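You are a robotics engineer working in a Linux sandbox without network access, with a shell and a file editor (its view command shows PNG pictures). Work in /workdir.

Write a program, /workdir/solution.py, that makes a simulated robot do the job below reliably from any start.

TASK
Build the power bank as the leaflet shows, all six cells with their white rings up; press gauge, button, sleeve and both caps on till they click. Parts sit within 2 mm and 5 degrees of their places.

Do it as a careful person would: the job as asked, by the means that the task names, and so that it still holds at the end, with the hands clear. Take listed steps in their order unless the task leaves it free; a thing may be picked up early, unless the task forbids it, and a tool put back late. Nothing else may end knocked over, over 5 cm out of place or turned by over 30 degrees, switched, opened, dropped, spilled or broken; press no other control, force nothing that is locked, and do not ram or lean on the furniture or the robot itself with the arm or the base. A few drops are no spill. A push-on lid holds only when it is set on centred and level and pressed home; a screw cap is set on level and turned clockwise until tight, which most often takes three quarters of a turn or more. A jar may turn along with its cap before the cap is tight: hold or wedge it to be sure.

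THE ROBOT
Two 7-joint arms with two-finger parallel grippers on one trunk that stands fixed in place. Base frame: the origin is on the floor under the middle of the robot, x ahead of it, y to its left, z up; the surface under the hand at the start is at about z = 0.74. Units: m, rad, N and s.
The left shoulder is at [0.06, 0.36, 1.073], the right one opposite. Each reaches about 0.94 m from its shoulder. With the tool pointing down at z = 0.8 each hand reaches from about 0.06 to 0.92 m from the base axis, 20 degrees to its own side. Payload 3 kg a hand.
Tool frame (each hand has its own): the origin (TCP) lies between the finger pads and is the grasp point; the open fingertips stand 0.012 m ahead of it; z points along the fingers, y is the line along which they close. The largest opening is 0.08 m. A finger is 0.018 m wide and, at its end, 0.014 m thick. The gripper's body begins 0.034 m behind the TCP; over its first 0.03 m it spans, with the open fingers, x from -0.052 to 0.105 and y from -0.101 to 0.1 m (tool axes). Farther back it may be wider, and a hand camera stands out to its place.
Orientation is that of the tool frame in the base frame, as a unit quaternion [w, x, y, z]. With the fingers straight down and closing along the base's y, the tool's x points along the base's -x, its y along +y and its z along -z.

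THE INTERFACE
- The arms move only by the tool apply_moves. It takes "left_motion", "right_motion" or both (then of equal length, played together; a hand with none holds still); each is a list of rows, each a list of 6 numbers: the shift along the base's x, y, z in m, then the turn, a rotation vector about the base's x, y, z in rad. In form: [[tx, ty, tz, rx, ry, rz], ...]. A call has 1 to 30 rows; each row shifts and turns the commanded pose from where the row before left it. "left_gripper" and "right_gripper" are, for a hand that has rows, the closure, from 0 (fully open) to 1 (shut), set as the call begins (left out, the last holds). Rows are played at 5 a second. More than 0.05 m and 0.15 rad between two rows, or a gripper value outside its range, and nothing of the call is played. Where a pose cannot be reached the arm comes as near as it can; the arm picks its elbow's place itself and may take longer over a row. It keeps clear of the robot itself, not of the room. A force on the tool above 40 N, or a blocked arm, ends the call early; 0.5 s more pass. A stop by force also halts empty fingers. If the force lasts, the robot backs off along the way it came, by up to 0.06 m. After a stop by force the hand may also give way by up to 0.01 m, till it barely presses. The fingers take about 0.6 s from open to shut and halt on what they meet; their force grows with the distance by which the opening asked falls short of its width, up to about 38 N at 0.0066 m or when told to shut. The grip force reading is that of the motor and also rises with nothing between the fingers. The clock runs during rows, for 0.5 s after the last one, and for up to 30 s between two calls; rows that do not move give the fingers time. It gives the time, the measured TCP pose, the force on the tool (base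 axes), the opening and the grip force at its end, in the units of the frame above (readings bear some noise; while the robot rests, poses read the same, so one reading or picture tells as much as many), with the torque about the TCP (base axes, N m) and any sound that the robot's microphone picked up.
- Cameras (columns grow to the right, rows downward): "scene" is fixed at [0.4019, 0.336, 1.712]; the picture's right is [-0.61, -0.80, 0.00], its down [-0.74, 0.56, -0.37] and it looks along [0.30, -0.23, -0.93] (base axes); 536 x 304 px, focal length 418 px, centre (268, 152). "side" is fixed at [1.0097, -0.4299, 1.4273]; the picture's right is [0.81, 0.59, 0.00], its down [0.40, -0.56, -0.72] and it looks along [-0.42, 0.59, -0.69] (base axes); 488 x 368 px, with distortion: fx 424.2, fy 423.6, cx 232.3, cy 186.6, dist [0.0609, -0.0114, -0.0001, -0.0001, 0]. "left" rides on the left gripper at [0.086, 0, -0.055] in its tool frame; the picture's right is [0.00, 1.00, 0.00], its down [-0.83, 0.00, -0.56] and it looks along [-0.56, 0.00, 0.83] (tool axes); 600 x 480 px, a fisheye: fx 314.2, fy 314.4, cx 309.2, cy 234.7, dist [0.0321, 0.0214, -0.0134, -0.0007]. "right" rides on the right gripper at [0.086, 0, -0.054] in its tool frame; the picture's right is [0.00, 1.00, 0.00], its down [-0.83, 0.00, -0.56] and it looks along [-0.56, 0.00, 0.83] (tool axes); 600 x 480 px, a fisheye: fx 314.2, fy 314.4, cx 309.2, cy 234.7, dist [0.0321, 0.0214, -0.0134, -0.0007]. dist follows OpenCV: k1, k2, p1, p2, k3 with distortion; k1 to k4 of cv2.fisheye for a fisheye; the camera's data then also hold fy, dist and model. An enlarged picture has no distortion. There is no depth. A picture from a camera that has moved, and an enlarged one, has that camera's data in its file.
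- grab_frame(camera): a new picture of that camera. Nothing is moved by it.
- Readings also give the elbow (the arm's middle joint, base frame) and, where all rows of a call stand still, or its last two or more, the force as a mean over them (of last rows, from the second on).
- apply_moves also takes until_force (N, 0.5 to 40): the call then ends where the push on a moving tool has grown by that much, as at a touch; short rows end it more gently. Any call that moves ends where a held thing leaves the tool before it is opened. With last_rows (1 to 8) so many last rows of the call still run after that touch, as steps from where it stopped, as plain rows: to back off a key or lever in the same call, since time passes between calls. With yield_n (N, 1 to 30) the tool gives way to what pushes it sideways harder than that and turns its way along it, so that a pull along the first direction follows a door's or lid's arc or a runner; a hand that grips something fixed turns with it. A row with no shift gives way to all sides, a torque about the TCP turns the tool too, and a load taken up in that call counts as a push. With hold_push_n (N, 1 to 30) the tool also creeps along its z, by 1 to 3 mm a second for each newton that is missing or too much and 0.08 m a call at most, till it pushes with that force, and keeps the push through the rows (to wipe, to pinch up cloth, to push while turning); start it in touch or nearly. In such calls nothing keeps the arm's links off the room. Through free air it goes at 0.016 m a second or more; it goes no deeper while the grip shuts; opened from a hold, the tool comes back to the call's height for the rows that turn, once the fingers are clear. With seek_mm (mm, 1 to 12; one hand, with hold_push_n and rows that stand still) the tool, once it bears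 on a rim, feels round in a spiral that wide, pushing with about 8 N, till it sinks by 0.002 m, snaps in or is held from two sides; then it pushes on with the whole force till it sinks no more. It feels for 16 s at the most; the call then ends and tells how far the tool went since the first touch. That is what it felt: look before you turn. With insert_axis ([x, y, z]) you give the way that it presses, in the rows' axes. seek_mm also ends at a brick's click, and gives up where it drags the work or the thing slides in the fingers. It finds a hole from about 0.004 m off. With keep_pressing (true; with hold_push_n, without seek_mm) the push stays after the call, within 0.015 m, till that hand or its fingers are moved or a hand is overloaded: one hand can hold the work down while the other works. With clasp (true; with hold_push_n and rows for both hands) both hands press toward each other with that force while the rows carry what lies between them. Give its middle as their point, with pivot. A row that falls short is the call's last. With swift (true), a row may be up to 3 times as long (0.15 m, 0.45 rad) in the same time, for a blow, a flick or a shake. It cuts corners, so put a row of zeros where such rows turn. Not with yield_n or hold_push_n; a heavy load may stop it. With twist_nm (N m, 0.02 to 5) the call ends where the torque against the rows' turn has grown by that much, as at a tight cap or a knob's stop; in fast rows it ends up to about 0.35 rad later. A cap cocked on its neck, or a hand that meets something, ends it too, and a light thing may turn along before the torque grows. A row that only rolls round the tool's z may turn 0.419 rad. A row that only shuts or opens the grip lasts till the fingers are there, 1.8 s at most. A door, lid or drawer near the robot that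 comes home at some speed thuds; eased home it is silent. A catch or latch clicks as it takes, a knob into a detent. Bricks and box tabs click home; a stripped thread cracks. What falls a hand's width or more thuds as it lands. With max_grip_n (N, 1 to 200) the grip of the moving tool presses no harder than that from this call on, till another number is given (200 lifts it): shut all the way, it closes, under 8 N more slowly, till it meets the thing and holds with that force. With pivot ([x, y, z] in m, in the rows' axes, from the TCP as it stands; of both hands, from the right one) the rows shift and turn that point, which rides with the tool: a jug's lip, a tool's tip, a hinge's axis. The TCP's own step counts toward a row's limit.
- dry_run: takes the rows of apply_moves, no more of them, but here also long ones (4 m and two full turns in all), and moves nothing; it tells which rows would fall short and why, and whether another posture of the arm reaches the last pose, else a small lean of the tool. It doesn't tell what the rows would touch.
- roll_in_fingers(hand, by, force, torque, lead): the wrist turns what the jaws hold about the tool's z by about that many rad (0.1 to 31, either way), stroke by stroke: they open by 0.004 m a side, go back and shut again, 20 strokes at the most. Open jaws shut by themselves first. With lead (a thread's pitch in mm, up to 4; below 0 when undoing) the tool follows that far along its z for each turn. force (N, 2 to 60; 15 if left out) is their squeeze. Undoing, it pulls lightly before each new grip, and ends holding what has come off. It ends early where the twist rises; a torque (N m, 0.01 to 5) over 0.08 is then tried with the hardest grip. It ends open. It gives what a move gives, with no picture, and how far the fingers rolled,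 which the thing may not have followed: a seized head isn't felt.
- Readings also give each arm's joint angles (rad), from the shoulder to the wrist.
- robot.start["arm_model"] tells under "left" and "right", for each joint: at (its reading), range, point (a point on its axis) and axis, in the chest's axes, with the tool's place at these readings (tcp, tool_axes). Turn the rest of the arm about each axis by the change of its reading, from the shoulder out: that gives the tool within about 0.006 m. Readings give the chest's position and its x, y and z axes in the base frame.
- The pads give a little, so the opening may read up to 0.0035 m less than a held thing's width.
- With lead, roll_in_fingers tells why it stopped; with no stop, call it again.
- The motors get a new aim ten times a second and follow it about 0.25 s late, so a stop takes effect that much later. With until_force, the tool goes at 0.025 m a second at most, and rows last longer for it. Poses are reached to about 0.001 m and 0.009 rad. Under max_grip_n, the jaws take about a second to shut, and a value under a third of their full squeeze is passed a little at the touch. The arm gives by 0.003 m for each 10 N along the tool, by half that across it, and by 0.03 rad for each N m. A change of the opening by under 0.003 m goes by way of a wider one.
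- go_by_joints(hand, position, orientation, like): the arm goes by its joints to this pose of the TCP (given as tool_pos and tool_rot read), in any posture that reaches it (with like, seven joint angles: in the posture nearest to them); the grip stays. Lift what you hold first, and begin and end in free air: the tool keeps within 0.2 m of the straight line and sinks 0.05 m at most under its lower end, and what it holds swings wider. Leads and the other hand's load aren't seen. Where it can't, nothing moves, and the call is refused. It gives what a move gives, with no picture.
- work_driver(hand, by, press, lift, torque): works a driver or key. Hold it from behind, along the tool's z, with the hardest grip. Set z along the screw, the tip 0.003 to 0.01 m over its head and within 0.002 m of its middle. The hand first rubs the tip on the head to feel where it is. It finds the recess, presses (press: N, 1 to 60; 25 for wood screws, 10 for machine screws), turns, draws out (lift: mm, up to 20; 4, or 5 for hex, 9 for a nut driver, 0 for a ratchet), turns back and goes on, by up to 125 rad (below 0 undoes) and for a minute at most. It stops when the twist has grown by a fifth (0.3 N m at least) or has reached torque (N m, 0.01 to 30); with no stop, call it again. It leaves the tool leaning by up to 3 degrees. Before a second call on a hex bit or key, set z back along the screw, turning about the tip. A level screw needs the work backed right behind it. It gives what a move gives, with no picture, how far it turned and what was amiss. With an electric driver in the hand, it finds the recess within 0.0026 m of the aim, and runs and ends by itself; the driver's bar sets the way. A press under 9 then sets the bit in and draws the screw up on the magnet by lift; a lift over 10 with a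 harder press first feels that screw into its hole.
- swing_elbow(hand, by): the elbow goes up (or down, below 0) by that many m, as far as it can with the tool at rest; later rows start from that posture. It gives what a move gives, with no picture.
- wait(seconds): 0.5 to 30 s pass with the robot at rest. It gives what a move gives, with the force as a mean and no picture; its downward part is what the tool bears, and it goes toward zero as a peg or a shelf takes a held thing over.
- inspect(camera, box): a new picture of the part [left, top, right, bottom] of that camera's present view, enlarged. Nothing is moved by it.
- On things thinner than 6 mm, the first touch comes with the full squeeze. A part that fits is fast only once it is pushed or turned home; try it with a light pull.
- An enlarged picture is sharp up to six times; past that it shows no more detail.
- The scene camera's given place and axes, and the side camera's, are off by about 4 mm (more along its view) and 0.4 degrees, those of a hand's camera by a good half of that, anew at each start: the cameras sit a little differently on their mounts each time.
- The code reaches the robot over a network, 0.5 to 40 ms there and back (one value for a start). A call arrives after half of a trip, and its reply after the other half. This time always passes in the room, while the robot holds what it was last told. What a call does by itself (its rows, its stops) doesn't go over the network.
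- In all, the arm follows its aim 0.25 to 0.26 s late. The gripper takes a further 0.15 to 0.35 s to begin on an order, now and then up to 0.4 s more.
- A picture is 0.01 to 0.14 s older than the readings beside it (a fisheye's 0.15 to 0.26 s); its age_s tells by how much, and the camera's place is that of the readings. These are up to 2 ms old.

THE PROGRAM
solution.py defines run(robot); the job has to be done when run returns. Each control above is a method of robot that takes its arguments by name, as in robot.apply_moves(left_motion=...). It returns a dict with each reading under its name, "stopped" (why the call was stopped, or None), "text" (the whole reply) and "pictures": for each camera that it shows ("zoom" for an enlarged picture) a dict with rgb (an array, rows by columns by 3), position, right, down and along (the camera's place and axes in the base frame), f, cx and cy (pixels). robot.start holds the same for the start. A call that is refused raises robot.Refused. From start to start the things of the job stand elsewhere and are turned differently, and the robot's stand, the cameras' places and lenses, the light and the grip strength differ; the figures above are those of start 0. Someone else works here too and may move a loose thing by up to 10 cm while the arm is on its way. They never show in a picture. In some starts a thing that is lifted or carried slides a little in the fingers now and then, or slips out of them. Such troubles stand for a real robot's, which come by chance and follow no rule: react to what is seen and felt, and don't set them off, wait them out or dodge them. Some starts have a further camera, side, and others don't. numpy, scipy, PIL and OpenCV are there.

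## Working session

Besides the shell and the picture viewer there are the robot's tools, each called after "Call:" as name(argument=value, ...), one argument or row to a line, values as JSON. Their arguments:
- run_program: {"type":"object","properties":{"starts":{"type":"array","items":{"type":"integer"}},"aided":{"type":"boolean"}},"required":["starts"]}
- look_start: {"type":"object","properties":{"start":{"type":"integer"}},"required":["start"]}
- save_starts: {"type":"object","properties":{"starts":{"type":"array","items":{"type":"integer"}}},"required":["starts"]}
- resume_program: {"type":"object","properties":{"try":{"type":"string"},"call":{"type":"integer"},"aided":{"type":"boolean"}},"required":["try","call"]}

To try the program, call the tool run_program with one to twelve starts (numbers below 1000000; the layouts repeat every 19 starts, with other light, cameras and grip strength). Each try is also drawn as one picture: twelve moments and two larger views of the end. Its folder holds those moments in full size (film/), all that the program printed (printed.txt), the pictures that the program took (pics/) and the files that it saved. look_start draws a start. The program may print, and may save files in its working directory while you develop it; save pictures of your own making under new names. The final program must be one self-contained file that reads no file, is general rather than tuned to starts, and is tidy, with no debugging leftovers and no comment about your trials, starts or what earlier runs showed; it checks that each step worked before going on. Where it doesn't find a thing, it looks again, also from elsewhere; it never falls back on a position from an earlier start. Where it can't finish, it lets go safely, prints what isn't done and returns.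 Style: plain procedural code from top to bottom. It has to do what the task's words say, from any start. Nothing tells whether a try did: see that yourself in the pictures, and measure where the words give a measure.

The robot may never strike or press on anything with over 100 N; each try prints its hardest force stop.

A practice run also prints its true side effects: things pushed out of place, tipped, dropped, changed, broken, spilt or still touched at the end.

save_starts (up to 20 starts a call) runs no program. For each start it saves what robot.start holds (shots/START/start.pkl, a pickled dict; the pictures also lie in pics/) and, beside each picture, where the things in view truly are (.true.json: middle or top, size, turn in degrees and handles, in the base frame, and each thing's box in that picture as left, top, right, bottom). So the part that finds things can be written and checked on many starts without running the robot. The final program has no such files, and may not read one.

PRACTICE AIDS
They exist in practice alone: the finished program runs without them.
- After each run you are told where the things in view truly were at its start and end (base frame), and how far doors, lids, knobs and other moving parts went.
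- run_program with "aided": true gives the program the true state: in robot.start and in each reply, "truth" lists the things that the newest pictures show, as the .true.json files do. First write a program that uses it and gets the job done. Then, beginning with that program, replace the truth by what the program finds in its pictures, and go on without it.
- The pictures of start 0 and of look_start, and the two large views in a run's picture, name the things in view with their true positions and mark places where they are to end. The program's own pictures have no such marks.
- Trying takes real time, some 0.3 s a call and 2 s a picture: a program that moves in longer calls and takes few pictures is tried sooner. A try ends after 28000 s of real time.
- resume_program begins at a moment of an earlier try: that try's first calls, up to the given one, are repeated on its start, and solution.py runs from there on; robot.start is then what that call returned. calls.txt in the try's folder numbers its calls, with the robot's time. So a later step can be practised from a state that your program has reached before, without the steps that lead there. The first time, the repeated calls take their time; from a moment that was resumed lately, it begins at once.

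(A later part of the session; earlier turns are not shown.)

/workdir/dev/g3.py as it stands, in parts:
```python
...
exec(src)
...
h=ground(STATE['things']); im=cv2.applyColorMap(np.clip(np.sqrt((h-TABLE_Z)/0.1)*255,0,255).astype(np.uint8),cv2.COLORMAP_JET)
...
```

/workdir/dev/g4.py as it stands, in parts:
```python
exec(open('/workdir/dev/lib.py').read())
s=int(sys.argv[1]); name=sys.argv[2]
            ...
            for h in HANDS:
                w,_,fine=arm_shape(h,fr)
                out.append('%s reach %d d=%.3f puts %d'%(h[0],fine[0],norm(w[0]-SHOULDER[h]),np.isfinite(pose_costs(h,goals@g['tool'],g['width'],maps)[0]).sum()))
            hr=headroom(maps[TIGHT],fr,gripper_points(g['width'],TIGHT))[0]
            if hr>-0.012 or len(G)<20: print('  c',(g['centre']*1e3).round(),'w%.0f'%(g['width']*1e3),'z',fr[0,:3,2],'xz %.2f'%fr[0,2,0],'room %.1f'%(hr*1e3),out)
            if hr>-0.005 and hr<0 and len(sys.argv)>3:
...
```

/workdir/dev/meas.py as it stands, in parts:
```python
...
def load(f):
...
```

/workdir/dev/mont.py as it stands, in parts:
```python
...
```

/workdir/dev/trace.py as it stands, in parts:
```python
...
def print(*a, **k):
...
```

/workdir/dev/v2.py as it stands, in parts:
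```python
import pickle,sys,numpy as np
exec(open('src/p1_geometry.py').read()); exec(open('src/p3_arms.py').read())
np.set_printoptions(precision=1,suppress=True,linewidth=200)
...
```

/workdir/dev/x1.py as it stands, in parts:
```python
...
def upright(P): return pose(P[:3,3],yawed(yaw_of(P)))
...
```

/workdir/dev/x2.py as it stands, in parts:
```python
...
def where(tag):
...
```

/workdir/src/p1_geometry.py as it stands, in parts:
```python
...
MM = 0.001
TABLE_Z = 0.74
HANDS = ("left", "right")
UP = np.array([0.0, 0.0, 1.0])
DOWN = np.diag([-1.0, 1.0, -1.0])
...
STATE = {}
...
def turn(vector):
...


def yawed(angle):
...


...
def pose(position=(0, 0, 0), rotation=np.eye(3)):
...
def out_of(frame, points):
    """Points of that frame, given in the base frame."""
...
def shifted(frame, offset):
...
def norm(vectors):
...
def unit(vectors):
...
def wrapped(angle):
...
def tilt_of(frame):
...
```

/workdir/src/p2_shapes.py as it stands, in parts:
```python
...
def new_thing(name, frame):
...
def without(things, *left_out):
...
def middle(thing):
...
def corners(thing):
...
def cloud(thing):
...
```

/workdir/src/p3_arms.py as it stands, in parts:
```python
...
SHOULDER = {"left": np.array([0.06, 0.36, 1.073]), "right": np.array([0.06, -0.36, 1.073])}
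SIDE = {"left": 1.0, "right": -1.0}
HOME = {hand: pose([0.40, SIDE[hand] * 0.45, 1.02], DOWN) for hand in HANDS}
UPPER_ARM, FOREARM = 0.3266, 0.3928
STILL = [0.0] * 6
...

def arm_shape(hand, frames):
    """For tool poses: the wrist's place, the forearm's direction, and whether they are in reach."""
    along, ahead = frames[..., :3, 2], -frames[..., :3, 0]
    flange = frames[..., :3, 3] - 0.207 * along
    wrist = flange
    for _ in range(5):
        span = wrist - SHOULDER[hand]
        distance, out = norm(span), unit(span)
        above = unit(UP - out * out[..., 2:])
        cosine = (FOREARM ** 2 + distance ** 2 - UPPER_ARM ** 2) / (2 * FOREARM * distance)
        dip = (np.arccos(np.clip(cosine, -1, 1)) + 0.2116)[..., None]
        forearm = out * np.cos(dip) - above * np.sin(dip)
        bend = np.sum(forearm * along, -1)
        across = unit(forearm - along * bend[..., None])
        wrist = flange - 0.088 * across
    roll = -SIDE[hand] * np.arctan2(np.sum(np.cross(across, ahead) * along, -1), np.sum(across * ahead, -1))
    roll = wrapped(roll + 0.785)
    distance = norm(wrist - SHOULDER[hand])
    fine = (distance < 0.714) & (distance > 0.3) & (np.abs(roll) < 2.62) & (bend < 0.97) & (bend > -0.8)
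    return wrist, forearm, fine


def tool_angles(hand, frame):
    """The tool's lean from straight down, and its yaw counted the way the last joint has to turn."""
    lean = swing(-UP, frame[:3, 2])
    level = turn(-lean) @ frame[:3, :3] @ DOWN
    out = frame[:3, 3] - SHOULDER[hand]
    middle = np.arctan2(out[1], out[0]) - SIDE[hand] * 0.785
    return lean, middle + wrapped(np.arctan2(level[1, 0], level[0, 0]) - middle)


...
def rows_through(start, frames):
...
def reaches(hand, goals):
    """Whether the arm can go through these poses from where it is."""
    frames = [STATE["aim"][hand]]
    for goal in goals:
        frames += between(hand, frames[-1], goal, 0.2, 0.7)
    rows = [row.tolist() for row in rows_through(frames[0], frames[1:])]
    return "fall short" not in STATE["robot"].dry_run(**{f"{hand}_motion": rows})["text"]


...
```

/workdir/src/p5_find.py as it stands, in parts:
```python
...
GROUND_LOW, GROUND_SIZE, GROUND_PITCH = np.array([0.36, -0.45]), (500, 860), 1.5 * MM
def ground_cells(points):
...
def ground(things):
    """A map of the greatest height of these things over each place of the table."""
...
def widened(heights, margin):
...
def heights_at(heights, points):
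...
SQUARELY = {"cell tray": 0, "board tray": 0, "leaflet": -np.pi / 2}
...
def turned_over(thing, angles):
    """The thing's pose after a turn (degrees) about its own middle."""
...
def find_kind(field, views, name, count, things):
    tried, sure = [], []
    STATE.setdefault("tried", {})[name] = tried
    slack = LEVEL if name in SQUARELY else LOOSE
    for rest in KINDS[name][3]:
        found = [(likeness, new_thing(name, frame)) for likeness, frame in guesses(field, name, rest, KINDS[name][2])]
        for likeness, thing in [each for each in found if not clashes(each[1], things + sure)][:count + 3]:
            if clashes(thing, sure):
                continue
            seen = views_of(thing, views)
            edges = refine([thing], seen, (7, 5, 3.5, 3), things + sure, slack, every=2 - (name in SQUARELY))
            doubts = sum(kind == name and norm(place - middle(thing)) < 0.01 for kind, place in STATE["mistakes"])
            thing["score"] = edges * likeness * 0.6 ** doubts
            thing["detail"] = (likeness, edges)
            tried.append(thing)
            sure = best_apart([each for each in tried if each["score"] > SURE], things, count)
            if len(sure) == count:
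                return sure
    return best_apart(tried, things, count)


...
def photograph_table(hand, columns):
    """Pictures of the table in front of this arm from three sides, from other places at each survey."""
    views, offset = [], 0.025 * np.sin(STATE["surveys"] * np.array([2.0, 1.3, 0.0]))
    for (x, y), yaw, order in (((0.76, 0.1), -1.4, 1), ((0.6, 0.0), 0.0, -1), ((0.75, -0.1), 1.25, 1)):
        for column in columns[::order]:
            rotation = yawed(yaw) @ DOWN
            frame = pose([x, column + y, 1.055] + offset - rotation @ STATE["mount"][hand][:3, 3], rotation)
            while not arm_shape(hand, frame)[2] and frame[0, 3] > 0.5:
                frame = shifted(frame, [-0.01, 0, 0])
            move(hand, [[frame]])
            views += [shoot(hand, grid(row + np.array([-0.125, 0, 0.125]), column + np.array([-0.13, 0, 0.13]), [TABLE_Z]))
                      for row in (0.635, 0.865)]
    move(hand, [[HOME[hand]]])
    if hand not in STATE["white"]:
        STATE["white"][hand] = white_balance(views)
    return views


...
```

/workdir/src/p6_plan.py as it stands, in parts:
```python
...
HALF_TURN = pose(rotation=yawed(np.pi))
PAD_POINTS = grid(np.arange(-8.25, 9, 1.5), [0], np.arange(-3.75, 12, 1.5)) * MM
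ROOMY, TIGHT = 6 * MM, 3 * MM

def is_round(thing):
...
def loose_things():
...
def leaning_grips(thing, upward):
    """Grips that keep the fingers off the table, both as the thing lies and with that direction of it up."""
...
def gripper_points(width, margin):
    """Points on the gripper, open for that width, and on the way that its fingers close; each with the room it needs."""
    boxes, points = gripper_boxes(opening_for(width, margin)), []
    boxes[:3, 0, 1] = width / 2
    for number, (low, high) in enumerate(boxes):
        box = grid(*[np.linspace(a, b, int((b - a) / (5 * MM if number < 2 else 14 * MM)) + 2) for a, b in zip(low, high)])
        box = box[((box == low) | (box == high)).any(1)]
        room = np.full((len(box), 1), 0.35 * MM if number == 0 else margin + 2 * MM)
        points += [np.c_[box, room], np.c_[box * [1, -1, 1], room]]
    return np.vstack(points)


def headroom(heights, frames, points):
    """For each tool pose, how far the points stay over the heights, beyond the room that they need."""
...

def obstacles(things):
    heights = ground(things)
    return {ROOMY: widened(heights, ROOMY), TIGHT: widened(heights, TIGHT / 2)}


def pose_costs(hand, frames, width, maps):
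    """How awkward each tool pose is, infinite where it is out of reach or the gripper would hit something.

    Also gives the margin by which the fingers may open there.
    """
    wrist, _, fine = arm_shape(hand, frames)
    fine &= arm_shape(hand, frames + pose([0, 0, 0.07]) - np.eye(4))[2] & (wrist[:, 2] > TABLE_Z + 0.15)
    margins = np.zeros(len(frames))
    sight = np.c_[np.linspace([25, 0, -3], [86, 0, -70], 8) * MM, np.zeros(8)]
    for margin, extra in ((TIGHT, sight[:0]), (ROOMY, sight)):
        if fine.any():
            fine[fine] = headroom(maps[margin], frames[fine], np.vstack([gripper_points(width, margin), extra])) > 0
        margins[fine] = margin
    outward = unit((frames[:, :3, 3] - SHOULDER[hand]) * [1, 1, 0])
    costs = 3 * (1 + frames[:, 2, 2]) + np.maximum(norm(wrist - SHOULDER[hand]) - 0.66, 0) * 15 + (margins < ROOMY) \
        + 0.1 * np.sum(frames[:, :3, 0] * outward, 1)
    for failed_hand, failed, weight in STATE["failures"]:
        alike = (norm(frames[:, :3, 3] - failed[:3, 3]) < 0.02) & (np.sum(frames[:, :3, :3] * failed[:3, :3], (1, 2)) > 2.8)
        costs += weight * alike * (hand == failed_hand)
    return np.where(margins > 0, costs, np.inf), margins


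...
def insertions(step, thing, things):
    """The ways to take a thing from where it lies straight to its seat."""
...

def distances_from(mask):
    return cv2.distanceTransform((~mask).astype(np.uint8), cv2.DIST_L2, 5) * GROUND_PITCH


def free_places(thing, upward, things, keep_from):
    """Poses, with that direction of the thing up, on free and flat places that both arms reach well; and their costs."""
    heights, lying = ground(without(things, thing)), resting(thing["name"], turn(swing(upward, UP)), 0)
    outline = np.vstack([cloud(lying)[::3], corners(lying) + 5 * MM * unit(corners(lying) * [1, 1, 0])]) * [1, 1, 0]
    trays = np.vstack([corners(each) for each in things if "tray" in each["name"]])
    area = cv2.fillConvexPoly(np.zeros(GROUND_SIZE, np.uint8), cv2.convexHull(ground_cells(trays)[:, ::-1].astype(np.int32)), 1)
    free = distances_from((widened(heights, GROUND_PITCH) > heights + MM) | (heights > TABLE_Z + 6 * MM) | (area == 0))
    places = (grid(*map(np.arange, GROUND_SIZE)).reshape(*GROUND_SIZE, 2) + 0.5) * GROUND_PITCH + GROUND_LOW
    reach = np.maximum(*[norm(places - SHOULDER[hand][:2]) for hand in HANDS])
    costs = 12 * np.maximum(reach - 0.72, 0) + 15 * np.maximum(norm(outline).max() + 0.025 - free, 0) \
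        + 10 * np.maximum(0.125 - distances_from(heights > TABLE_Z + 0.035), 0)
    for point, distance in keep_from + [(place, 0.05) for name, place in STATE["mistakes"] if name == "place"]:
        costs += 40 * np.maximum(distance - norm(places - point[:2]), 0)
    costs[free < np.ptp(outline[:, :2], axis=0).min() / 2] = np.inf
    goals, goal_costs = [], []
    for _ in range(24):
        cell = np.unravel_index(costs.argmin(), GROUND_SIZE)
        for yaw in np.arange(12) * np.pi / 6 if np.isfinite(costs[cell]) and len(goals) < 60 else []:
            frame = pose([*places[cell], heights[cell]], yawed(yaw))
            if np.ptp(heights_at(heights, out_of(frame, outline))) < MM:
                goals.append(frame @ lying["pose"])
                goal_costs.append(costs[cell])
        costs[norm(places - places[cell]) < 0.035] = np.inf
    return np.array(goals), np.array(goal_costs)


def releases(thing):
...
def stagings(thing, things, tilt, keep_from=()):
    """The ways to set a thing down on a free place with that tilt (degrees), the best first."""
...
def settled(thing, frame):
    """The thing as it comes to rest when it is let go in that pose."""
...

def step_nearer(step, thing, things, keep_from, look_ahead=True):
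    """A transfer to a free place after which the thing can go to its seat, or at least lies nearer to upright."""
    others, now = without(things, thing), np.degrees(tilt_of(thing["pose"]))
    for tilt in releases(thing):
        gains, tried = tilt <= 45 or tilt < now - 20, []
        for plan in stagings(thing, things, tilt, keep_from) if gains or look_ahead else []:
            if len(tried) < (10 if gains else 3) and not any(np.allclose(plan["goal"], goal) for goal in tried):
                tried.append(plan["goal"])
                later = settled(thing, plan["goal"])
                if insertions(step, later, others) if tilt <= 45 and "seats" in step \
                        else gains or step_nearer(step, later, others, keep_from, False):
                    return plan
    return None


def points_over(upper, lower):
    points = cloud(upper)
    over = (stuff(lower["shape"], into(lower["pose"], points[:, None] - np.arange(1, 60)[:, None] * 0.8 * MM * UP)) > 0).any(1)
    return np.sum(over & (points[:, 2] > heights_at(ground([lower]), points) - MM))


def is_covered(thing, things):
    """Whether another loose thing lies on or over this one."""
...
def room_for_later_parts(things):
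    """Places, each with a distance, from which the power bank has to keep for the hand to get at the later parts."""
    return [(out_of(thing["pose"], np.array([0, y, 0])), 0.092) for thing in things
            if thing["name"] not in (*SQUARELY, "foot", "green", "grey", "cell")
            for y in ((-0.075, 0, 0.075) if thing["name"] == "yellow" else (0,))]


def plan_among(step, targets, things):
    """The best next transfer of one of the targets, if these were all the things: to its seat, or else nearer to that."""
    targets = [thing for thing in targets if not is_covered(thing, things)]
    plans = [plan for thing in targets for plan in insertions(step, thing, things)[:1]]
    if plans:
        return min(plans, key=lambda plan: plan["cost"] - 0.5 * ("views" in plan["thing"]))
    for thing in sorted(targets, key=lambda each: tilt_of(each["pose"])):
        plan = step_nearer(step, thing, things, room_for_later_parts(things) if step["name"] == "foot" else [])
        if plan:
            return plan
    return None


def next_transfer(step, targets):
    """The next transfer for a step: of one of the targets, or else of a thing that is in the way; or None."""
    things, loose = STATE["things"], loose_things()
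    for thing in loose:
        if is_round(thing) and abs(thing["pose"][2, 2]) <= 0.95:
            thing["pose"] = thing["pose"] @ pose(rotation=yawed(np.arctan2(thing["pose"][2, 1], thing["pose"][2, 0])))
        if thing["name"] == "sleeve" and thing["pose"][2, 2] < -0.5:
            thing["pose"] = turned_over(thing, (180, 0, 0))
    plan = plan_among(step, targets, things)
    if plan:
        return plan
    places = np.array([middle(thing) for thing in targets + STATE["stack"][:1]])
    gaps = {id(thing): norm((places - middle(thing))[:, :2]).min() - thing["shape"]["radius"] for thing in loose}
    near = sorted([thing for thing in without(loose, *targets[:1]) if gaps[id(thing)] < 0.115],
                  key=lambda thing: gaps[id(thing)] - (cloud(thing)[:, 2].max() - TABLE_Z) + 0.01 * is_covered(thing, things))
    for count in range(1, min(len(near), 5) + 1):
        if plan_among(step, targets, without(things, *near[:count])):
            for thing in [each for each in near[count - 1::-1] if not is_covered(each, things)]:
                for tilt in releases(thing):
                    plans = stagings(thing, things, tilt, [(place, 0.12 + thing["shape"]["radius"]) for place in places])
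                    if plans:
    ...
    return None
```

View /workdir/pics/m.png

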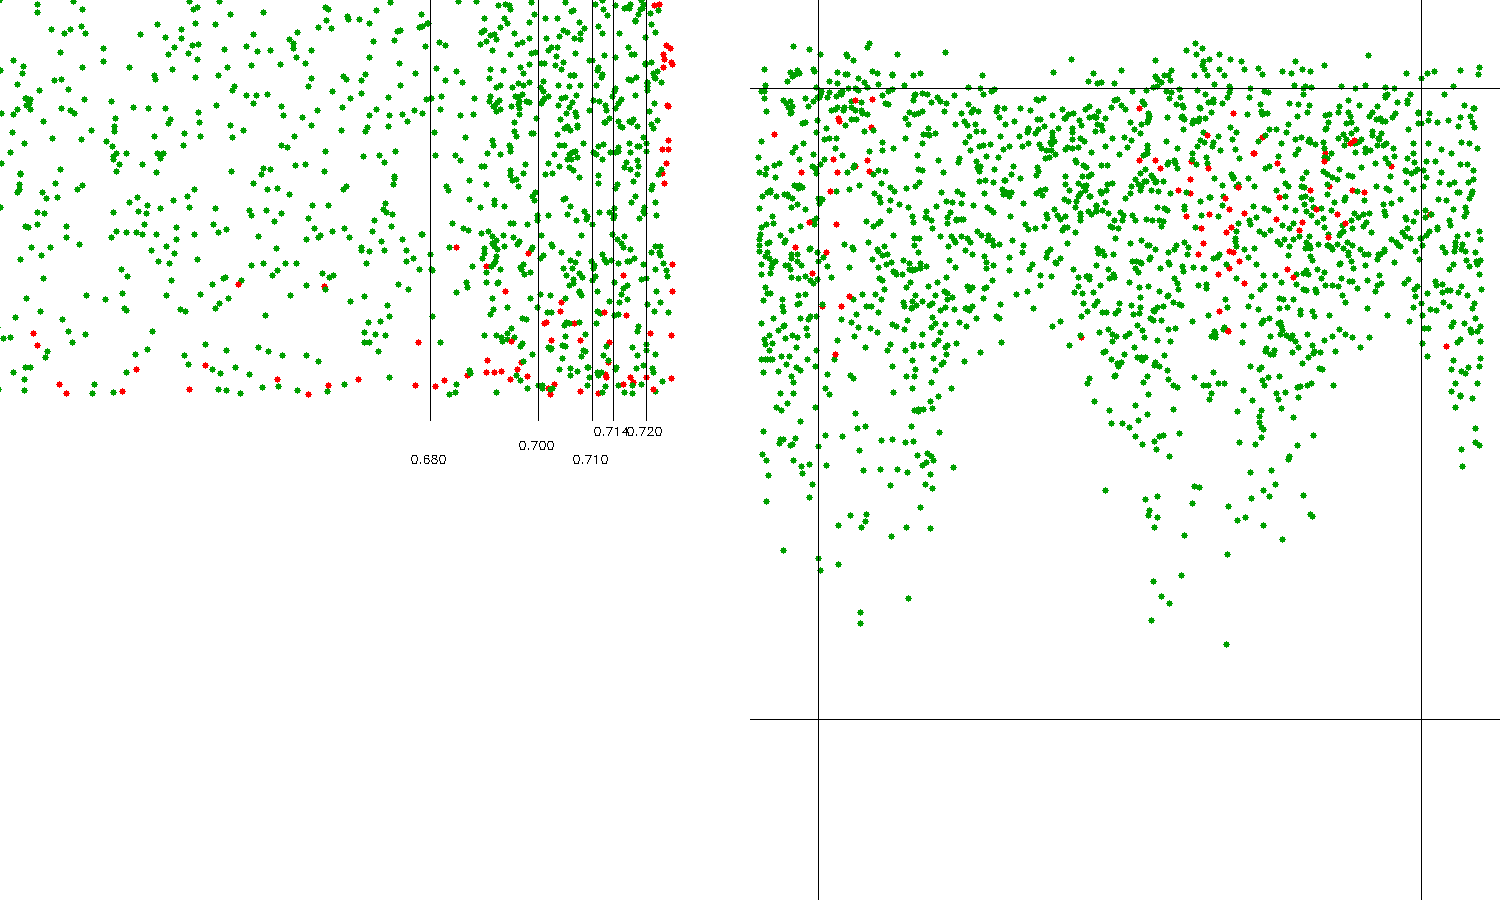

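```bash
cd /workdir; python3 - <<'EOF'
def rep(a,b,n=1):
    global s
    assert s.count(a)==n,(s.count(a),a)
    s=s.replace(a,b)
p='src/p3_arms.py'; s=open(p).read()
rep('''def arm_shape(hand, frames):
    """For tool poses: the wrist's place, the forearm's direction, and whether they are in reach."""''','''def strain(hand, frames):
    """How hard tool poses are for an arm: under 1 where it is at ease, infinite where they are out of its reach."""''')
rep('''    fine = (distance < 0.714) & (distance > 0.3) & (np.abs(roll) < 2.62) & (bend < 0.97) & (bend > -0.8)
    return wrist, forearm, fine
''','''    effort = 1.5 * (np.abs(roll) > 2.62) + (bend > 0.97) + (distance > 0.714) + 15 * np.maximum(distance - 0.66, 0)
    return np.where((distance < 0.719) & (distance > 0.3) & (wrist[..., 2] > TABLE_Z + 0.15), effort, np.inf)
''')
rep('''    rows = [row.tolist() for row in rows_through(frames[0], frames[1:])]
''','''    rows = [row.tolist() for row in rows_through(frames[0], frames[1:])][:30]
''')
open(p,'w').write(s)
p='src/p5_find.py'; s=open(p).read()
rep("while not arm_shape(hand, frame)[2] and","while strain(hand, frame) >= 1 and")
rep('''    STATE.setdefault("tried", {})[name] = tried
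''','')
rep('''            thing["detail"] = (likeness, edges)
''','')
open(p,'w').write(s)
p='src/p6_plan.py'; s=open(p).read()
rep('''    wrist, _, fine = arm_shape(hand, frames)
    fine &= arm_shape(hand, frames + pose([0, 0, 0.07]) - np.eye(4))[2] & (wrist[:, 2] > TABLE_Z + 0.15)
    margins = np.zeros(len(frames))
''','''    costs = np.maximum(strain(hand, frames), strain(hand, frames + pose([0, 0, 0.07]) - np.eye(4)))
    fine, margins = np.isfinite(costs), np.zeros(len(frames))
''')
rep('''    costs = 3 * (1 + frames[:, 2, 2]) + np.maximum(norm(wrist - SHOULDER[hand]) - 0.66, 0) * 15 + (margins < ROOMY) \\
        + 0.1 * np.sum(frames[:, :3, 0] * outward, 1)
''','''    costs += 3 * (1 + frames[:, 2, 2]) + (margins < ROOMY) + 0.1 * np.sum(frames[:, :3, 0] * outward, 1)
''')
rep("else margin + 2 * MM)","else 1.2 * margin)")
rep('''    return [(out_of(thing["pose"], np.array([0, y, 0])), 0.092) for thing in things
            if thing["name"] not in (*SQUARELY, "foot", "green", "grey", "cell")
            for y in ((-0.075, 0, 0.075) if thing["name"] == "yellow" else (0,))]
''','''    places = [(middle(thing), 0.09) for thing in things if thing["name"] not in (*SQUARELY, "foot", "green", "grey", "cell")]
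    return places + [(out_of(thing["pose"], np.array([0, y, 0])), distance) for thing in things if thing["name"] == "yellow"
                     for y, distance in ((-0.075, 0.095), (-0.04, 0.1), (0, 0.115), (0.04, 0.1), (0.075, 0.095))]
''')
rep("costs += 40 * np.maximum","costs += 60 * np.maximum")
rep('''    for _ in range(24):
        cell = np.unravel_index(costs.argmin(), GROUND_SIZE)
        for yaw in np.arange(12) * np.pi / 6 if np.isfinite(costs[cell]) and len(goals) < 60 else []:''','''    for number in range(24):
        cell = np.unravel_index(costs.argmin(), GROUND_SIZE)
        for yaw in (np.arange(12) + number % 2 / 2) * np.pi / 6 if np.isfinite(costs[cell]) and len(goals) < 100 else []:''')
rep("costs[norm(places - places[cell]) < 0.035] = np.inf","costs[norm(places - places[cell]) < 0.03 + len(goals) * 0.4 * MM] = np.inf")
rep('''    plans = [plan for thing in targets for plan in insertions(step, thing, things)[:1]]
    if plans:
        return min(plans, key=lambda plan: plan["cost"] - 0.5 * ("views" in plan["thing"]))
    for thing in sorted(targets, key=lambda each: tilt_of(each["pose"])):
        plan = step_nearer(step, thing, things, room_for_later_parts(things) if step["name"] == "foot" else [])
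        if plan:
            return plan
    return None
''','''    plans = [plan for thing in targets for plan in insertions(step, thing, things)[:1]]
    for thing in sorted(targets, key=lambda each: -tilt_of(each["pose"])):
        if tilt_of(thing["pose"]) > 0.35 or not plans:
            plan = step_nearer(step, thing, things, room_for_later_parts(things) if step["name"] == "foot" else [])
            if plan:
                return plan
    return min(plans, key=lambda plan: plan["cost"] - 0.5 * ("views" in plan["thing"]), default=None)
''')
open(p,'w').write(s)
EOF
grep -n arm_shape src/*.py
(python3 dev/g1.py 0 2 4 6 8 10 12 14 16 18 > /tmp/ga2.txt 2>&1 ) & timeout 560 python3 dev/g1.py 1 3 5 7 9 11 13 15 17 > /tmp/gb2.txt 2>&1; wait; cat /tmp/ga2.txt /tmp/gb2.txt | sed -E 's/ [a-z]{3}:[LR][0-9.-]+/ ./g'
```

```text
src/p7_act.py:26:        cost = frames[:, 2, 3].mean() + 0.03 * bool(back) + np.mean(~arm_shape(hand, frames)[2])
src/p7_act.py:52:            if rise < 0.1 and arm_shape(hand, shifted(frame, rise * UP))[2]:
src/p7_act.py:221:    return max(frames, key=lambda frame: frame[:3, 0] @ tool(hand)[:3, 0] + 3 * arm_shape(hand, frame)[2])
0 46s/9.2 *foo:L1.0/7>8@671,-89 . ./6>0 *cel:L2.1/14>30@728,46T45>90 *cel:L2.4/23>68@681,-2T89>0 . . . . . *cel:L0.7/15>15@597,120 . . . . *gau:R0.2@597,120 . . *sle:L2.2/26>23@623,146T6>0 . *top:R2.1/8>15@623,146T6>0 . .
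2 16s/5.6 *foo:L2.6@644,-104 . . *cel:L4.8/27>68@594,-122T40>0 . . . . . . . . . *gau:R1.8/15>15@666,144 . . . . .
4 19s/5.7 *foo:L1.5/8>8@705,-33 . . . . . . . *cel:L2.4/38>37@594,122 . . . ./5>0 *gau:L2.5/8>8@617,147 . *but:R1.7/22>22@615,90 . . ./5>0 .
6 71s/11.6 *foo:L1.4/7>8@690,-96 . *gre:L1.8/7>8@717,38 . *cel:L1.5/15>15@704,43T89>90 *cel:R3.8/23>68@615,-93T89>0 . . . . . . . *blu:L2.2@756,150 . . !!no way gauge . *sle:R1.4/19>23@611,119 . *top:L4.6/38>37@633,141 . .
8 29s/7.8 *foo:L1.1@611,-105 . *gre:L1.9@708,11 . . . . . . . . . . *gau:R0.3@600,116 . . . *top:L1.7@713,8 . .
10 20s/8.5 *foo:L0.9@693,-41 . . . . . . . *cel:L5.0/53>52@594,153 . . . ./5>0 . . . *top:R2.0/19>15@630,189 . .
12 77s/17.3 *foo:L2.4@734,149 *cel:L0.1@617,-96 . . . . . . . *cel:L0.5/15>15@617,-96 . ./7>0 *sle:R1.8@732,-107 . *blu:R2.4/30>30@720,18 . *sle:R3.6@648,-116 *gau:R1.6/8>7@696,15 . . . *top:R0.9@693,-3 . !!no way dust cap
14 36s/18.6 *foo:L1.3@713,0 *gre:L1.5@617,-45 . ./4>0 . . . . . . ./13>0 . *sle:L1.4/15>15@630,188 *blu:R5.2/20>7@641,-44T12>0 . ./16>0 !!not found button . ./5>0 .
16 79s/5.6 *foo:L1.5/7>8@701,-56 . . . . . . . !!no way cell
18 23s/11.2 *foo:L2.1/8>8@774,144 . . . . . . . . . . . . . *sle:R0.9/7>0@645,-108T7>0 . . .
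1 39s/9.9 *foo:L1.8/8>8@728,0 *cel:L0.4@596,-80 . . . . . . . *cel:L3.0/45>45@621,-54 . *red:L1.6/11>15@623,-53 . . . *gau:R0.6/7>7@623,-53 . . *sle:R2.8/30>30@623,-53 . . .
3 36s/14.4 *foo:L1.5/15>15@726,-48 . ./5>0 . . . . . *cel:L1.3/23>22@599,-65 . ./4>0 *sle:L2.2@780,152 . ./13>0 *gau:R0.8/21>8@603,111T23>0 . . . . *dus:L2.1/23>23@603,111 .
5 52s/21.5 *cel:L0.1@617,-98 *foo:L3.8/22>23@618,158 *cel:L0.3@699,3 . . . . . . . . *red:L2.1/4>15@617,-98T11>0 . *blu:R2.1/11>7@671,-110T14>0 . . *gau:L0.7/8>7@617,-98 . . ./6>0 . .
7 20s/6.1 *foo:L1.9@641,-101 *gre:L2.9@725,-15 . . . . . . . *cel:L1.0/23>22@713,41 . . . ./4>0 . !!no way button ./4>0 ./4>0 .
9 55s/14.1 *foo:L2.9/7>8@744,168 *cel:L0.3@599,3 *cel:L0.6@617,-96 . . . . . . . . *red:L3.2/20>23@606,192T8>0 . . ./7>0 *gau:R4.5/22>22@600,6 . . *sle:R0.7@696,0 . . .
11 31s/10.6 *foo:L1.6@693,144 *gre:L4.6@779,132 . ./7>0 . . . . . . . . ./5>0 *gau:R0.4@606,-108 . *but:R1.8/30>30@606,-108 . *sle:R0.7/8>8@702,-12 . . .
13 47s/8.7 *foo:L2.9/8>8@782,150 *cel:L0.2@681,-3 . *gre:L2.5/7>8@635,159 . *cel:L2.4/15>30@624,172T45>90 *cel:L2.8/45>45@627,-119T89>0 . . . . . . . . ./8>0 ./15>0 . *sle:L2.6/22>22@701,-24 . . .
15 56s/16.4 *blu:L1.0/12>0@617,-98T12>0 *foo:L1.8/15>15@629,161 *cel:L0.3@599,2 . . *cel:L3.1/15>75@603,113T89>0 . . . . . *cel:L1.3/22>22@599,2 . . . . . . . . .
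17 19s/7.2 *foo:L3.3/15>15@705,14 *gre:L3.5@710,93 . . . . . . . . ./8>0 *blu:L2.7@606,302 . . . . . . .
```

```bash
cd /workdir; python3 - <<'EOF'
def rep(a,b,n=1):
    global s
    assert s.count(a)==n,(s.count(a),a)
    s=s.replace(a,b)
p='dev/g4.py'; s=open(p).read()
rep("w,_,fine=arm_shape(h,fr)\n","pass\n")
rep("'%s reach %d d=%.3f puts %d'%(h[0],fine[0],norm(w[0]-SHOULDER[h]),","'%s strain %.1f/%.1f puts %d'%(h[0],strain(h,fr[0]),strain(h,shifted(fr[0],.07*UP)),")
rep("if hr>-0.012 or len(G)<20:","if hr>-0.006 and min(strain(h,fr[0]) for h in HANDS)<9:")
open(p,'w').write(s)
EOF
(python3 dev/g3.py 6 12 > /tmp/a.txt; python3 dev/g3.py 7 13 >> /tmp/a.txt ) & python3 dev/g3.py 16 8 >/tmp/b.txt;  wait; python3 dev/g4.py 6 gauge 1| cut -c1-170 | head -30; python3 dev/g4.py 16 cell| cut -c1-170| head -30;  python3 dev/g4.py 7 button| cut -c1-170| head -30; python3 - <<'EOF'
exec(open('/workdir/dev/lib.py').read())
p=np.array([.924,-.1857,.745]); o=unit((p-SHOULDER['right'])*[1,1,0])
src=open('src/p3_arms.py').read(); i=src.index('def strain'); j=src.index('    effort =')
exec(src[i:j].replace('def strain','def dist')+'    return distance,bend,roll')
for lean in range(22,70,5):
    R=turn(np.cross(o,UP)*np.radians(lean))@yawed(np.arctan2(o[1],o[0]))@DOWN
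    print(lean,[np.round(dist('right',pose(p-b*R[:,2]+z*UP,R))[0],4) for b,z in ((0,0),(.009,0),(.009,.07))])
EOF
```

```text
gauge (853.08 -1.54 745.44) yaw 67.25 tilt 89.15 z axis [ 0.91 -0.4   0.01] covered False
tilt 0 grips 14 goals 102 [[59.0, 17.0], [62.0, 14.0], [70.0, 4.0]]
tilt 15 grips 26 goals 100 [[60.0, 2.0], [61.0, 18.0], [66.0, 15.0], [70.0, 4.0], [75.0, 5.0]]
tilt 30 grips 40 goals 106 [[59.0, 16.0], [60.0, 11.0], [62.0, 14.0], [64.0, 19.0], [67.0, 14.0], [74.0, 4.0]]
tilt 90 grips 60 goals 106 [[58.0, 16.0], [59.0, 5.0], [60.0, 2.0], [60.0, 12.0], [62.0, 15.0], [63.0, 15.0], [66.0, 15.0], [68.0, -0.0], [69.0, 5.0], [74.0, 5.0]]
  c [0. 0. 5.] w26 z [ 0.48 -0.19 -0.86] xz 0.51 room -2.2 ['l strain 1.8/0.6 puts 80', 'r strain inf/inf puts 54']
      worst [  9.   -30.    12.     0.35] [880.54  18.92 755.5 ]
      worst [-9.   30.   12.    0.35] [842.1  -29.41 741.51]
      worst [  9.   -30.    12.     0.35] [881.47  18.54 754.03]
      worst [-9.   30.    8.    0.35] [841.65 -29.28 744.87]
      worst [-9.   30.   12.    0.35] [881.86  18.39 753.19]
tilt 118 grips 52 goals 100 [[59.0, 1.0], [60.0, 5.0], [61.0, 12.0], [62.0, 15.0], [64.0, 10.0], [67.0, 14.0], [69.0, -1.0], [70.0, 5.0], [75.0, 5.0]]
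  c [0. 0. 5.] w26 z [ 0.48 -0.19 -0.86] xz 0.51 room -2.2 ['l strain 1.8/0.6 puts 86', 'r strain inf/inf puts 86']
      worst [  9.   -30.    12.     0.35] [880.54  18.92 755.5 ]
      worst [-9.   30.   12.    0.35] [842.1  -29.41 741.51]
      worst [  9.   -30.    12.     0.35] [881.47  18.54 754.03]
      worst [-9.   30.    8.    0.35] [841.65 -29.28 744.87]
      worst [-9.   30.   12.    0.35] [881.86  18.39 753.19]
cell (841.65 366.53 749.08) yaw -160.82 tilt 90.00 z axis [ 0.94  0.33 -0.  ] covered False
tilt 0 grips 96 goals 100 [[59.0, 17.0], [62.0, -10.0], [80.0, -0.0]]
tilt 90 grips 224 goals 76 [[56.0, 18.0], [57.0, 17.0], [59.0, 0.0], [60.0, -7.0], [61.0, 10.0], [62.0, -11.0], [62.0, 18.0], [64.0, -14.0], [65.0, 10.0], [67.0, -13.0], 
  c [ 0.  0. 10.] w18 z [ 0.12  0.04 -0.99] xz 0.13 room -5.2 ['l strain 0.4/0.3 puts 7', 'r strain inf/inf puts 7']
  c [ 0.  0. 10.] w18 z [ 0.12  0.04 -0.99] xz 0.13 room -1.4 ['l strain 0.4/0.3 puts 5', 'r strain inf/inf puts 5']
  c [ 0.  0. 10.] w18 z [ 0.24  0.09 -0.97] xz 0.26 room 0.4 ['l strain 0.1/0.0 puts 15', 'r strain inf/inf puts 14']
  c [ 0.  0. 10.] w18 z [ 0.24  0.09 -0.97] xz 0.26 room -2.5 ['l strain 0.1/0.0 puts 11', 'r strain inf/inf puts 10']
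  c [ 0.  0. 10.] w18 z [ 0.36  0.13 -0.92] xz 0.38 room 0.3 ['l strain 0.0/0.0 puts 15', 'r strain inf/inf puts 16']
  c [ 0.  0. 10.] w18 z [ 0.36  0.13 -0.92] xz 0.38 room -2.7 ['l strain 0.0/0.0 puts 15', 'r strain inf/inf puts 15']
  c [ 0.  0. 10.] w18 z [ 0.47  0.16 -0.87] xz 0.50 room -3.0 ['l strain 1.0/0.0 puts 13', 'r strain inf/inf puts 17']
  c [ 0.  0. 10.] w18 z [ 0.47  0.16 -0.87] xz 0.50 room 0.3 ['l strain 1.0/0.0 puts 14', 'r strain inf/inf puts 18']
  c [ 0.  0. 10.] w18 z [ 0.67  0.23 -0.71] xz 0.71 room 1.7 ['l strain 1.0/1.0 puts 11', 'r strain inf/inf puts 14']
  c [ 0.  0. 10.] w18 z [ 0.67  0.23 -0.71] xz 0.71 room 3.2 ['l strain 1.0/1.0 puts 15', 'r strain inf/inf puts 18']
  c [ 0.  0. 10.] w18 z [ 0.75  0.26 -0.61] xz 0.79 room -4.6 ['l strain 0.0/1.0 puts 11', 'r strain inf/inf puts 16']
  c [ 0.  0. 10.] w18 z [ 0.12  0.04 -0.99] xz -0.13 room -5.2 ['l strain 0.4/0.3 puts 14', 'r strain inf/inf puts 12']
  c [ 0.  0. 10.] w18 z [ 0.12  0.04 -0.99] xz -0.13 room -1.4 ['l strain 0.4/0.3 puts 13', 'r strain inf/inf puts 11']
  c [ 0.  0. 10.] w18 z [ 0.24  0.09 -0.97] xz -0.26 room 0.4 ['l strain 0.1/0.0 puts 15', 'r strain inf/inf puts 15']
  c [ 0.  0. 10.] w18 z [ 0.24  0.09 -0.97] xz -0.26 room -2.5 ['l strain 0.1/0.0 puts 13', 'r strain inf/inf puts 13']
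  c [ 0.  0. 10.] w18 z [ 0.36  0.13 -0.92] xz -0.38 room 0.3 ['l strain 0.0/0.0 puts 15', 'r strain inf/inf puts 16']
  c [ 0.  0. 10.] w18 z [ 0.36  0.13 -0.92] xz -0.38 room -2.7 ['l strain 0.0/0.0 puts 15', 'r strain inf/inf puts 15']
  c [ 0.  0. 10.] w18 z [ 0.47  0.16 -0.87] xz -0.50 room -4.2 ['l strain 1.0/0.0 puts 13', 'r strain inf/inf puts 18']
button (924.07 -185.68 739.80) yaw 4.92 tilt 0.00 z axis [ 0. -0.  1.] covered False
tilt 0 grips 52 goals 100 [[59.0, 20.0], [60.0, 16.0], [77.0, -1.0]]
22 [np.float64(0.7418), np.float64(0.7366), np.float64(0.7246)]
27 [np.float64(0.7324), np.float64(0.7265), np.float64(0.7128)]
32 [np.float64(0.725), np.float64(0.7183), np.float64(0.7029)]
37 [np.float64(0.7196), np.float64(0.7123), np.float64(0.6951)]
42 [np.float64(0.7165), np.float64(0.7086), np.float64(0.6894)]
47 [np.float64(0.7155), np.float64(0.7072), np.float64(0.6861)]
52 [np.float64(0.7169), np.float64(0.7082), np.float64(0.6852)]
57 [np.float64(0.7204), np.float64(0.7115), np.float64(0.6866)]
62 [np.float64(0.7556), np.float64(0.747), np.float64(0.7362)]
67 [np.float64(0.744), np.float64(0.7352), np.float64(0.7229)]
```

```bash
cd /workdir; python3 - <<'EOF'
def rep(a,b,n=1):
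    global s
    assert s.count(a)==n,(s.count(a),a)
    s=s.replace(a,b)
p='src/p3_arms.py'; s=open(p).read()
a=s.index('def strain('); b=s.index('def tool_angles(')
s=s[:a]+'''def arm_shape(hand, frames):
    """For tool poses: the place of the flange, that of the wrist, and the direction of the forearm."""
    along = frames[..., :3, 2]
    wrist = flange = frames[..., :3, 3] - 0.207 * along
    for _ in range(5):
        span = wrist - SHOULDER[hand]
        distance, out = norm(span), unit(span)
        cosine = (FOREARM ** 2 + distance ** 2 - UPPER_ARM ** 2) / (2 * FOREARM * distance)
        dip = (np.arccos(np.clip(cosine, -1, 1)) + 0.2116)[..., None]
        forearm = out * np.cos(dip) - unit(UP - out * out[..., 2:]) * np.sin(dip)
        wrist = flange - WRIST_OFFSET * unit(forearm - along * np.sum(forearm * along, -1, keepdims=True))
    return flange, wrist, forearm


def strain(hand, frames):
    """How hard tool poses are for an arm: under 1 where it is at ease, infinite where they are out of its reach."""
    flange, wrist, forearm = arm_shape(hand, frames)
    along, ahead, across = frames[..., :3, 2], -frames[..., :3, 0], flange - wrist
    roll = wrapped(0.785 - SIDE[hand] * np.arctan2(np.sum(np.cross(across, ahead) * along, -1), np.sum(across * ahead, -1)))
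    distance, bend = norm(wrist - SHOULDER[hand]), np.sum(forearm * along, -1)
    effort = 1.5 * (np.abs(roll) > 2.62) + (bend > 0.97) + (distance > 0.714) + 15 * np.maximum(distance - 0.66, 0)
    return np.where((distance < 0.719) & (distance > 0.3), effort, np.inf)


def wrist_points(hand, frames):
    """For tool poses: where the middles of the wrist and of the forearm's end may be, whichever way the wrist bends."""
    flange, wrist, forearm = arm_shape(hand, frames)
    along, out = frames[..., :3, 2], unit((flange - SHOULDER[hand]) * [1, 1, 0])
    across = out - (along - UP) * np.sum(out * along, -1, keepdims=True) / (1 - along[..., 2:])
    return np.stack([flange, wrist, wrist - 0.1 * forearm, flange - WRIST_OFFSET * across], -2)


'''+s[b:]
rep("UPPER_ARM, FOREARM = 0.3266, 0.3928","UPPER_ARM, FOREARM, WRIST_OFFSET, WRIST_RADIUS = 0.3266, 0.3928, 0.088, 0.06")
open(p,'w').write(s)
p='src/p6_plan.py'; s=open(p).read()
rep('''def obstacles(things):
    heights = ground(things)
    return {ROOMY: widened(heights, ROOMY), TIGHT: widened(heights, TIGHT / 2)}
''','''def wrist_room(hand, frames, maps):
    points = wrist_points(hand, frames)
    return (points[..., 2] - WRIST_RADIUS - heights_at(maps["wrist"], points)).min(1)


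def tray_corners():
    return np.vstack([corners(thing) for thing in STATE["things"] if "tray" in thing["name"]])


def obstacles(things):
    """Maps of the heights over which the fingers, with either margin, and the wrist have to stay."""
    heights = ground(things)
    maps = {margin: widened(heights, spread) for margin, spread in ((TIGHT, TIGHT / 2), (ROOMY, ROOMY), (PASSING, PASSING))}
    heights[:ground_cells(tray_corners() - 0.07)[:, 0].min()] = 0
    return dict(maps, wrist=cv2.dilate(heights, np.ones((round(2 * WRIST_RADIUS / GROUND_PITCH) + 1,) * 2)))
''')
rep("ROOMY, TIGHT = 6 * MM, 3 * MM","TIGHT, ROOMY, PASSING = 3 * MM, 6 * MM, 13 * MM")
rep("return dict(maps, wrist=cv2","return maps | dict(wrist=cv2")
rep("fine, margins = np.isfinite(costs), np.zeros","fine, margins = np.isfinite(costs) & (wrist_room(hand, frames, maps) > 0), np.zeros")
rep('''    trays = np.vstack([corners(each) for each in things if "tray" in each["name"]])
    area = cv2.fillConvexPoly(np.zeros(GROUND_SIZE, np.uint8), cv2.convexHull(ground_cells(trays)[:, ::-1].astype(np.int32)), 1)
''','''    hull = cv2.convexHull(ground_cells(tray_corners())[:, ::-1].astype(np.int32))
    area = cv2.fillConvexPoly(np.zeros(GROUND_SIZE, np.uint8), hull, 1)
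''')
a=s.index('def step_nearer('); b=s.index('def points_over(')
s=s[:a]+'''def step_nearer(step, thing, things, tilts):
    """A transfer to a free place after which the thing can go to its seat, or at least lies nearer to upright."""
    others, now = without(things, thing), np.degrees(tilt_of(thing["pose"]))
    for tilt in tilts:
        tried = []
        for plan in stagings(thing, things, tilt, room_for_later_parts(things) if step["name"] == "foot" else []):
            if len(tried) == 12 or any(np.allclose(plan["goal"], goal) for goal in tried):
                continue
            tried.append(plan["goal"])
            later = settled(thing, plan["goal"])
            if tilt <= 45:
                leads_on = "seats" not in step or insertions(step, later, others)
            else:
                leads_on = tilt < now - 20 or step_nearer(step, later, others, [each for each in tilts if each < tilt - 20])
            if leads_on:
                return plan
    return None


'''+s[b:]
a=s.index('    plans = [plan for thing in targets for plan in insertions'); b=s.index('def next_transfer(')
s=s[:a]+'''    seatings = [plan for thing in targets for plan in insertions(step, thing, things)[:1]]
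    for thing in sorted(targets, key=lambda each: -tilt_of(each["pose"])):
        tilts = releases(thing) if not seatings else [0] if tilt_of(thing["pose"]) > 0.35 else []
        plan = step_nearer(step, thing, things, tilts)
        if plan:
            return plan
    return min(seatings, key=lambda plan: plan["cost"] - 0.5 * ("views" in plan["thing"]), default=None)


'''+s[b:]
open(p,'w').write(s)
EOF
python3 - <<'EOF'
exec(open('/workdir/dev/lib.py').read())
F,st=pickle.load(open('/tmp/st7.pkl','rb'))
T=[new_thing(*f) for f in F]; STATE.update(things=T,stack=[T[i] for i in st],held=None,hand='left',mistakes=[],failures=[])
b=[t for t in T if t['name']=='button'][0]; t=time.time(); maps=obstacles(without(T,b)); print(time.time()-t)
o=unit((middle(b)-SHOULDER['right'])*[1,1,0]); b['pose'][:3,:3]=yawed(np.arctan2(o[1],o[0]))
for g in leaning_grips(b,UP):
  for H in (np.eye(4),HALF_TURN):
    fr=(b['pose']@g['tool']@H)[None]
    if strain('right',fr)[0]<9: print(fr[0,:3,2],fr[0,2,0].round(2),strain('right',fr),wrist_room('right',fr,maps),headroom(maps[TIGHT],fr,gripper_points(g['width'],TIGHT))*1e3, wrist_points('right',fr)[0,1])
P=stagings(b,T,0); print(len(P))
EOF
```

```text
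0.044048309326171875
[ 0.85  0.17 -0.5 ] -0.87 [1.79] [-0.1] [-61.72] [ 0.7  -0.23  0.78]
[ 0.85  0.17 -0.5 ] 0.87 [1.79] [-0.1] [-27.23] [ 0.7  -0.23  0.78]
[ 0.78  0.16 -0.61] -0.79 [0.71] [-0.07] [-47.74] [ 0.71 -0.23  0.81]
[ 0.78  0.16 -0.61] 0.79 [0.71] [-0.07] [-2.94] [ 0.71 -0.23  0.81]
[ 0.69  0.14 -0.71] -0.71 [1.72] [-0.04] [-32.92] [ 0.72 -0.23  0.84]
[ 0.69  0.14 -0.71] 0.71 [1.72] [-0.04] [2.15] [ 0.72 -0.23  0.84]
[ 0.6   0.12 -0.79] -0.61 [0.81] [-0.02] [-18.11] [ 0.73 -0.22  0.87]
[ 0.6   0.12 -0.79] 0.61 [0.81] [-0.02] [1.83] [ 0.73 -0.22  0.87]
0
```

```bash
cd /workdir; python3 - <<'EOF'
def rep(a,b,n=1):
    global s
    assert s.count(a)==n,(s.count(a),a)
    s=s.replace(a,b)
p='src/p6_plan.py'; s=open(p).read()
a=s.index('def next_transfer(')
s=s[:a]+'''def clearing(step, targets):
    """A transfer of a thing that is in the way of the targets or of their seat, to where it no longer is; or None."""
    things, places = STATE["things"], np.array([middle(thing) for thing in targets + STATE["stack"][:1]])
    in_the_way = sorted(without(loose_things(), targets[0]),
                        key=lambda thing: norm(places - middle(thing)).min() - 2 * cloud(thing)[:, 2].max())[:6]
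    if not plan_among(step, targets, without(things, *in_the_way)):
        return None
    for thing in in_the_way[::-1]:
        if len(in_the_way) > 1 and plan_among(step, targets, without(things, *without(in_the_way, thing))):
            in_the_way = without(in_the_way, thing)
    for thing in [each for each in in_the_way if not is_covered(each, things)]:
        keep_from = [(place, 0.11 + thing["shape"]["radius"]) for place in places]
        for tilt in releases(thing):
            for plan in distinct(stagings(thing, things, tilt, keep_from), 0.01)[:4]:
                if plan_among(step, targets, without(things, *in_the_way) + [settled(thing, plan["goal"])]):
                    return plan
    return None


def next_transfer(step, targets):
    """The next transfer for a step: of one of the targets, or else of a thing that is in the way; or None."""
    for thing in loose_things():
        if is_round(thing) and abs(thing["pose"][2, 2]) <= 0.95:
            thing["pose"] = thing["pose"] @ pose(rotation=yawed(np.arctan2(thing["pose"][2, 1], thing["pose"][2, 0])))
        if thing["name"] == "sleeve" and thing["pose"][2, 2] < -0.5:
            thing["pose"] = turned_over(thing, (180, 0, 0))
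    return plan_among(step, targets, STATE["things"]) or clearing(step, targets)
'''
a=s.index('def step_nearer('); b=s.index('def points_over(')
s=s[:a]+'''def distinct(plans, weight):
    """The first of these plans for each goal; a turn counts with that weight against a shift."""
    kept = []
    for plan in plans:
        if all(norm(((plan["goal"] - each["goal"]) * [weight, weight, weight, 1]).ravel()) > 0.03 for each in kept):
            kept.append(plan)
    return kept


def step_nearer(step, thing, things, tilts):
    """A transfer to a free place after which the thing can go to its seat, or at least lies nearer to upright."""
    others, now = without(things, thing), np.degrees(tilt_of(thing["pose"]))
    keep_from = room_for_later_parts(things) if step["name"] == "foot" else []
    for tilt in tilts:
        for plan in distinct(stagings(thing, things, tilt, keep_from), 0.1)[:12]:
            later = settled(thing, plan["goal"])
            if tilt <= 45:
                leads_on = "seats" not in step or insertions(step, later, others)
            else:
                leads_on = tilt < now - 20 or step_nearer(step, later, others, [each for each in tilts if each < tilt - 20])
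            if leads_on:
                return plan
    return None


'''+s[b:]
open(p,'w').write(s)
EOF
(timeout 560 python3 dev/g1.py 16 6 0 2 4  8 10 12 14  18 > /tmp/ga2.txt 2>&1 ) & timeout 560 python3 dev/g1.py 7 1 3 5  9 11 13 15 17 > /tmp/gb2.txt 2>&1; wait; cat /tmp/ga2.txt /tmp/gb2.txt | sed -E 's/ [a-z]{3}:[LR][0-9.-]+/ ./g'
```

```text
16 210s/142.0 *foo:L1.6/7>8@701,-56 . . . . . . . *sle:L0.6@608,116 *cel:L2.3/15>15@755,184T90>90 *cel:L4.8/15>75@615,-96T89>0 . *red:L6.9/37>38@707,150 . *sle:L1.9@765,155 . *blu:R5.5/38>45@626,134T10>0 . . . . . .
6 66s/14.0 *foo:L1.4/7>8@690,-96 . *gre:L1.8/7>8@717,38 . . . . . . *cel:L2.4/45>45@603,113T89>0 . . *blu:L1.9@603,188 . . !!no way gauge . *sle:R1.4/19>23@611,119 . *top:L4.6/38>37@633,141 . .
0 44s/8.2 *foo:L1.0/7>8@671,-89 . ./6>0 . . . . *cel:L4.1/29>75@597,120T45>0 . *cel:L0.7/15>15@597,120 . . . . *gau:R0.2@597,120 . . *sle:L2.2/26>23@623,146T6>0 . *top:R2.1/8>15@623,146T6>0 . .
2 20s/6.7 *foo:L2.6@644,-104 . . *cel:L4.8/27>68@594,-122T40>0 . . . . . . . . . *gau:R1.8/15>15@666,144 . . . . .
4 23s/6.2 *foo:L1.5/8>8@705,-33 . . . . . . . *cel:L2.4/38>37@594,122 . . . ./5>0 *gau:L2.5/8>8@617,147 . *but:R1.7/22>22@615,90 . . ./5>0 .
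8 33s/8.9 *foo:L1.1@611,-105 . *gre:L1.9@708,11 . . . . . . . . . . *gau:R0.3@600,116 . . . *top:L1.7@713,8 . .
10 23s/8.8 *foo:L0.9/7>8@693,-41 . . . . . . . *cel:L5.0/53>52@594,153 . . . ./5>0 . . . *top:R2.0/19>15@630,189 . .
12 71s/16.9 *foo:L2.4@734,149 *cel:L0.1@617,-96 . . . . . . . *cel:L0.5/15>15@617,-96 . ./7>0 *sle:L1.5@639,-116 . . *gau:R1.8/8>7@696,14 . . . *top:R0.9@693,-3 . !!no way dust cap
14 49s/30.2 *foo:L1.3@713,0 *gre:L1.5@617,-45 . ./4>0 . . . . . . ./13>0 . *sle:L1.4/15>15@630,188 *blu:R5.2/20>7@641,-44T12>0 . ./16>0 !!not found button . ./5>0 .
7 42s/17.9 *foo:L1.9@641,-101 *gre:L2.9@725,-15 . . . . . . . *cel:L1.0/23>22@713,41 . . . ./4>0 . *sle:R1.3/12>15@768,12 *but:R4.1/38>37@599,53 . . ./4>0 .
1 44s/11.2 *foo:L1.8/8>8@728,0 *cel:L0.3@603,-72 . . . . . . . *cel:L3.0/45>45@621,-54 . *red:L1.6/11>15@623,-53 . . . *gau:R0.6/7>7@623,-53 . . *sle:R2.8/30>30@623,-53 . . .
3 44s/18.6 *foo:L1.5/15>15@726,-48 . ./5>0 . . . . . *cel:L1.3/23>22@599,-65 . ./4>0 *sle:L1.9@768,150 . ./13>0 *gau:R0.8/21>8@603,111T23>0 . . . . *dus:L2.1/23>23@603,111 .
5 128s/89.9 *cel:L0.1@617,-98 *foo:L3.8/22>23@618,158 *cel:L0.3@699,3 . . . . . . . . *red:L2.1/4>15@617,-98T11>0 . *blu:R1.1/11>7@620,-104T14>0 . . *gau:L0.7/8>7@617,-98 . . ./6>0 . .
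9 50s/16.5 *foo:L2.9/7>8@744,168 *cel:L0.3@599,3 . . . . . . . . *red:L3.2/20>23@606,192T8>0 . . ./7>0 *gau:R4.5/22>22@600,6 . . *sle:R0.7@696,0 . . .
11 37s/11.2 *foo:L1.6@693,144 *gre:L4.6@779,132 . ./7>0 . . . . . . . . ./5>0 *gau:R0.4@606,-108 . *but:R1.8/30>30@606,-108 . *sle:R0.7/8>8@702,-12 . . .
13 48s/10.5 *foo:L2.9/8>8@782,150 *cel:L0.2@681,-3 . *gre:L2.5/7>8@635,159 . . . . . . *cel:L4.1/30>75@603,111T45>0 . . . ./8>0 ./15>0 . *sle:L2.6/22>22@701,-24 . . .
```

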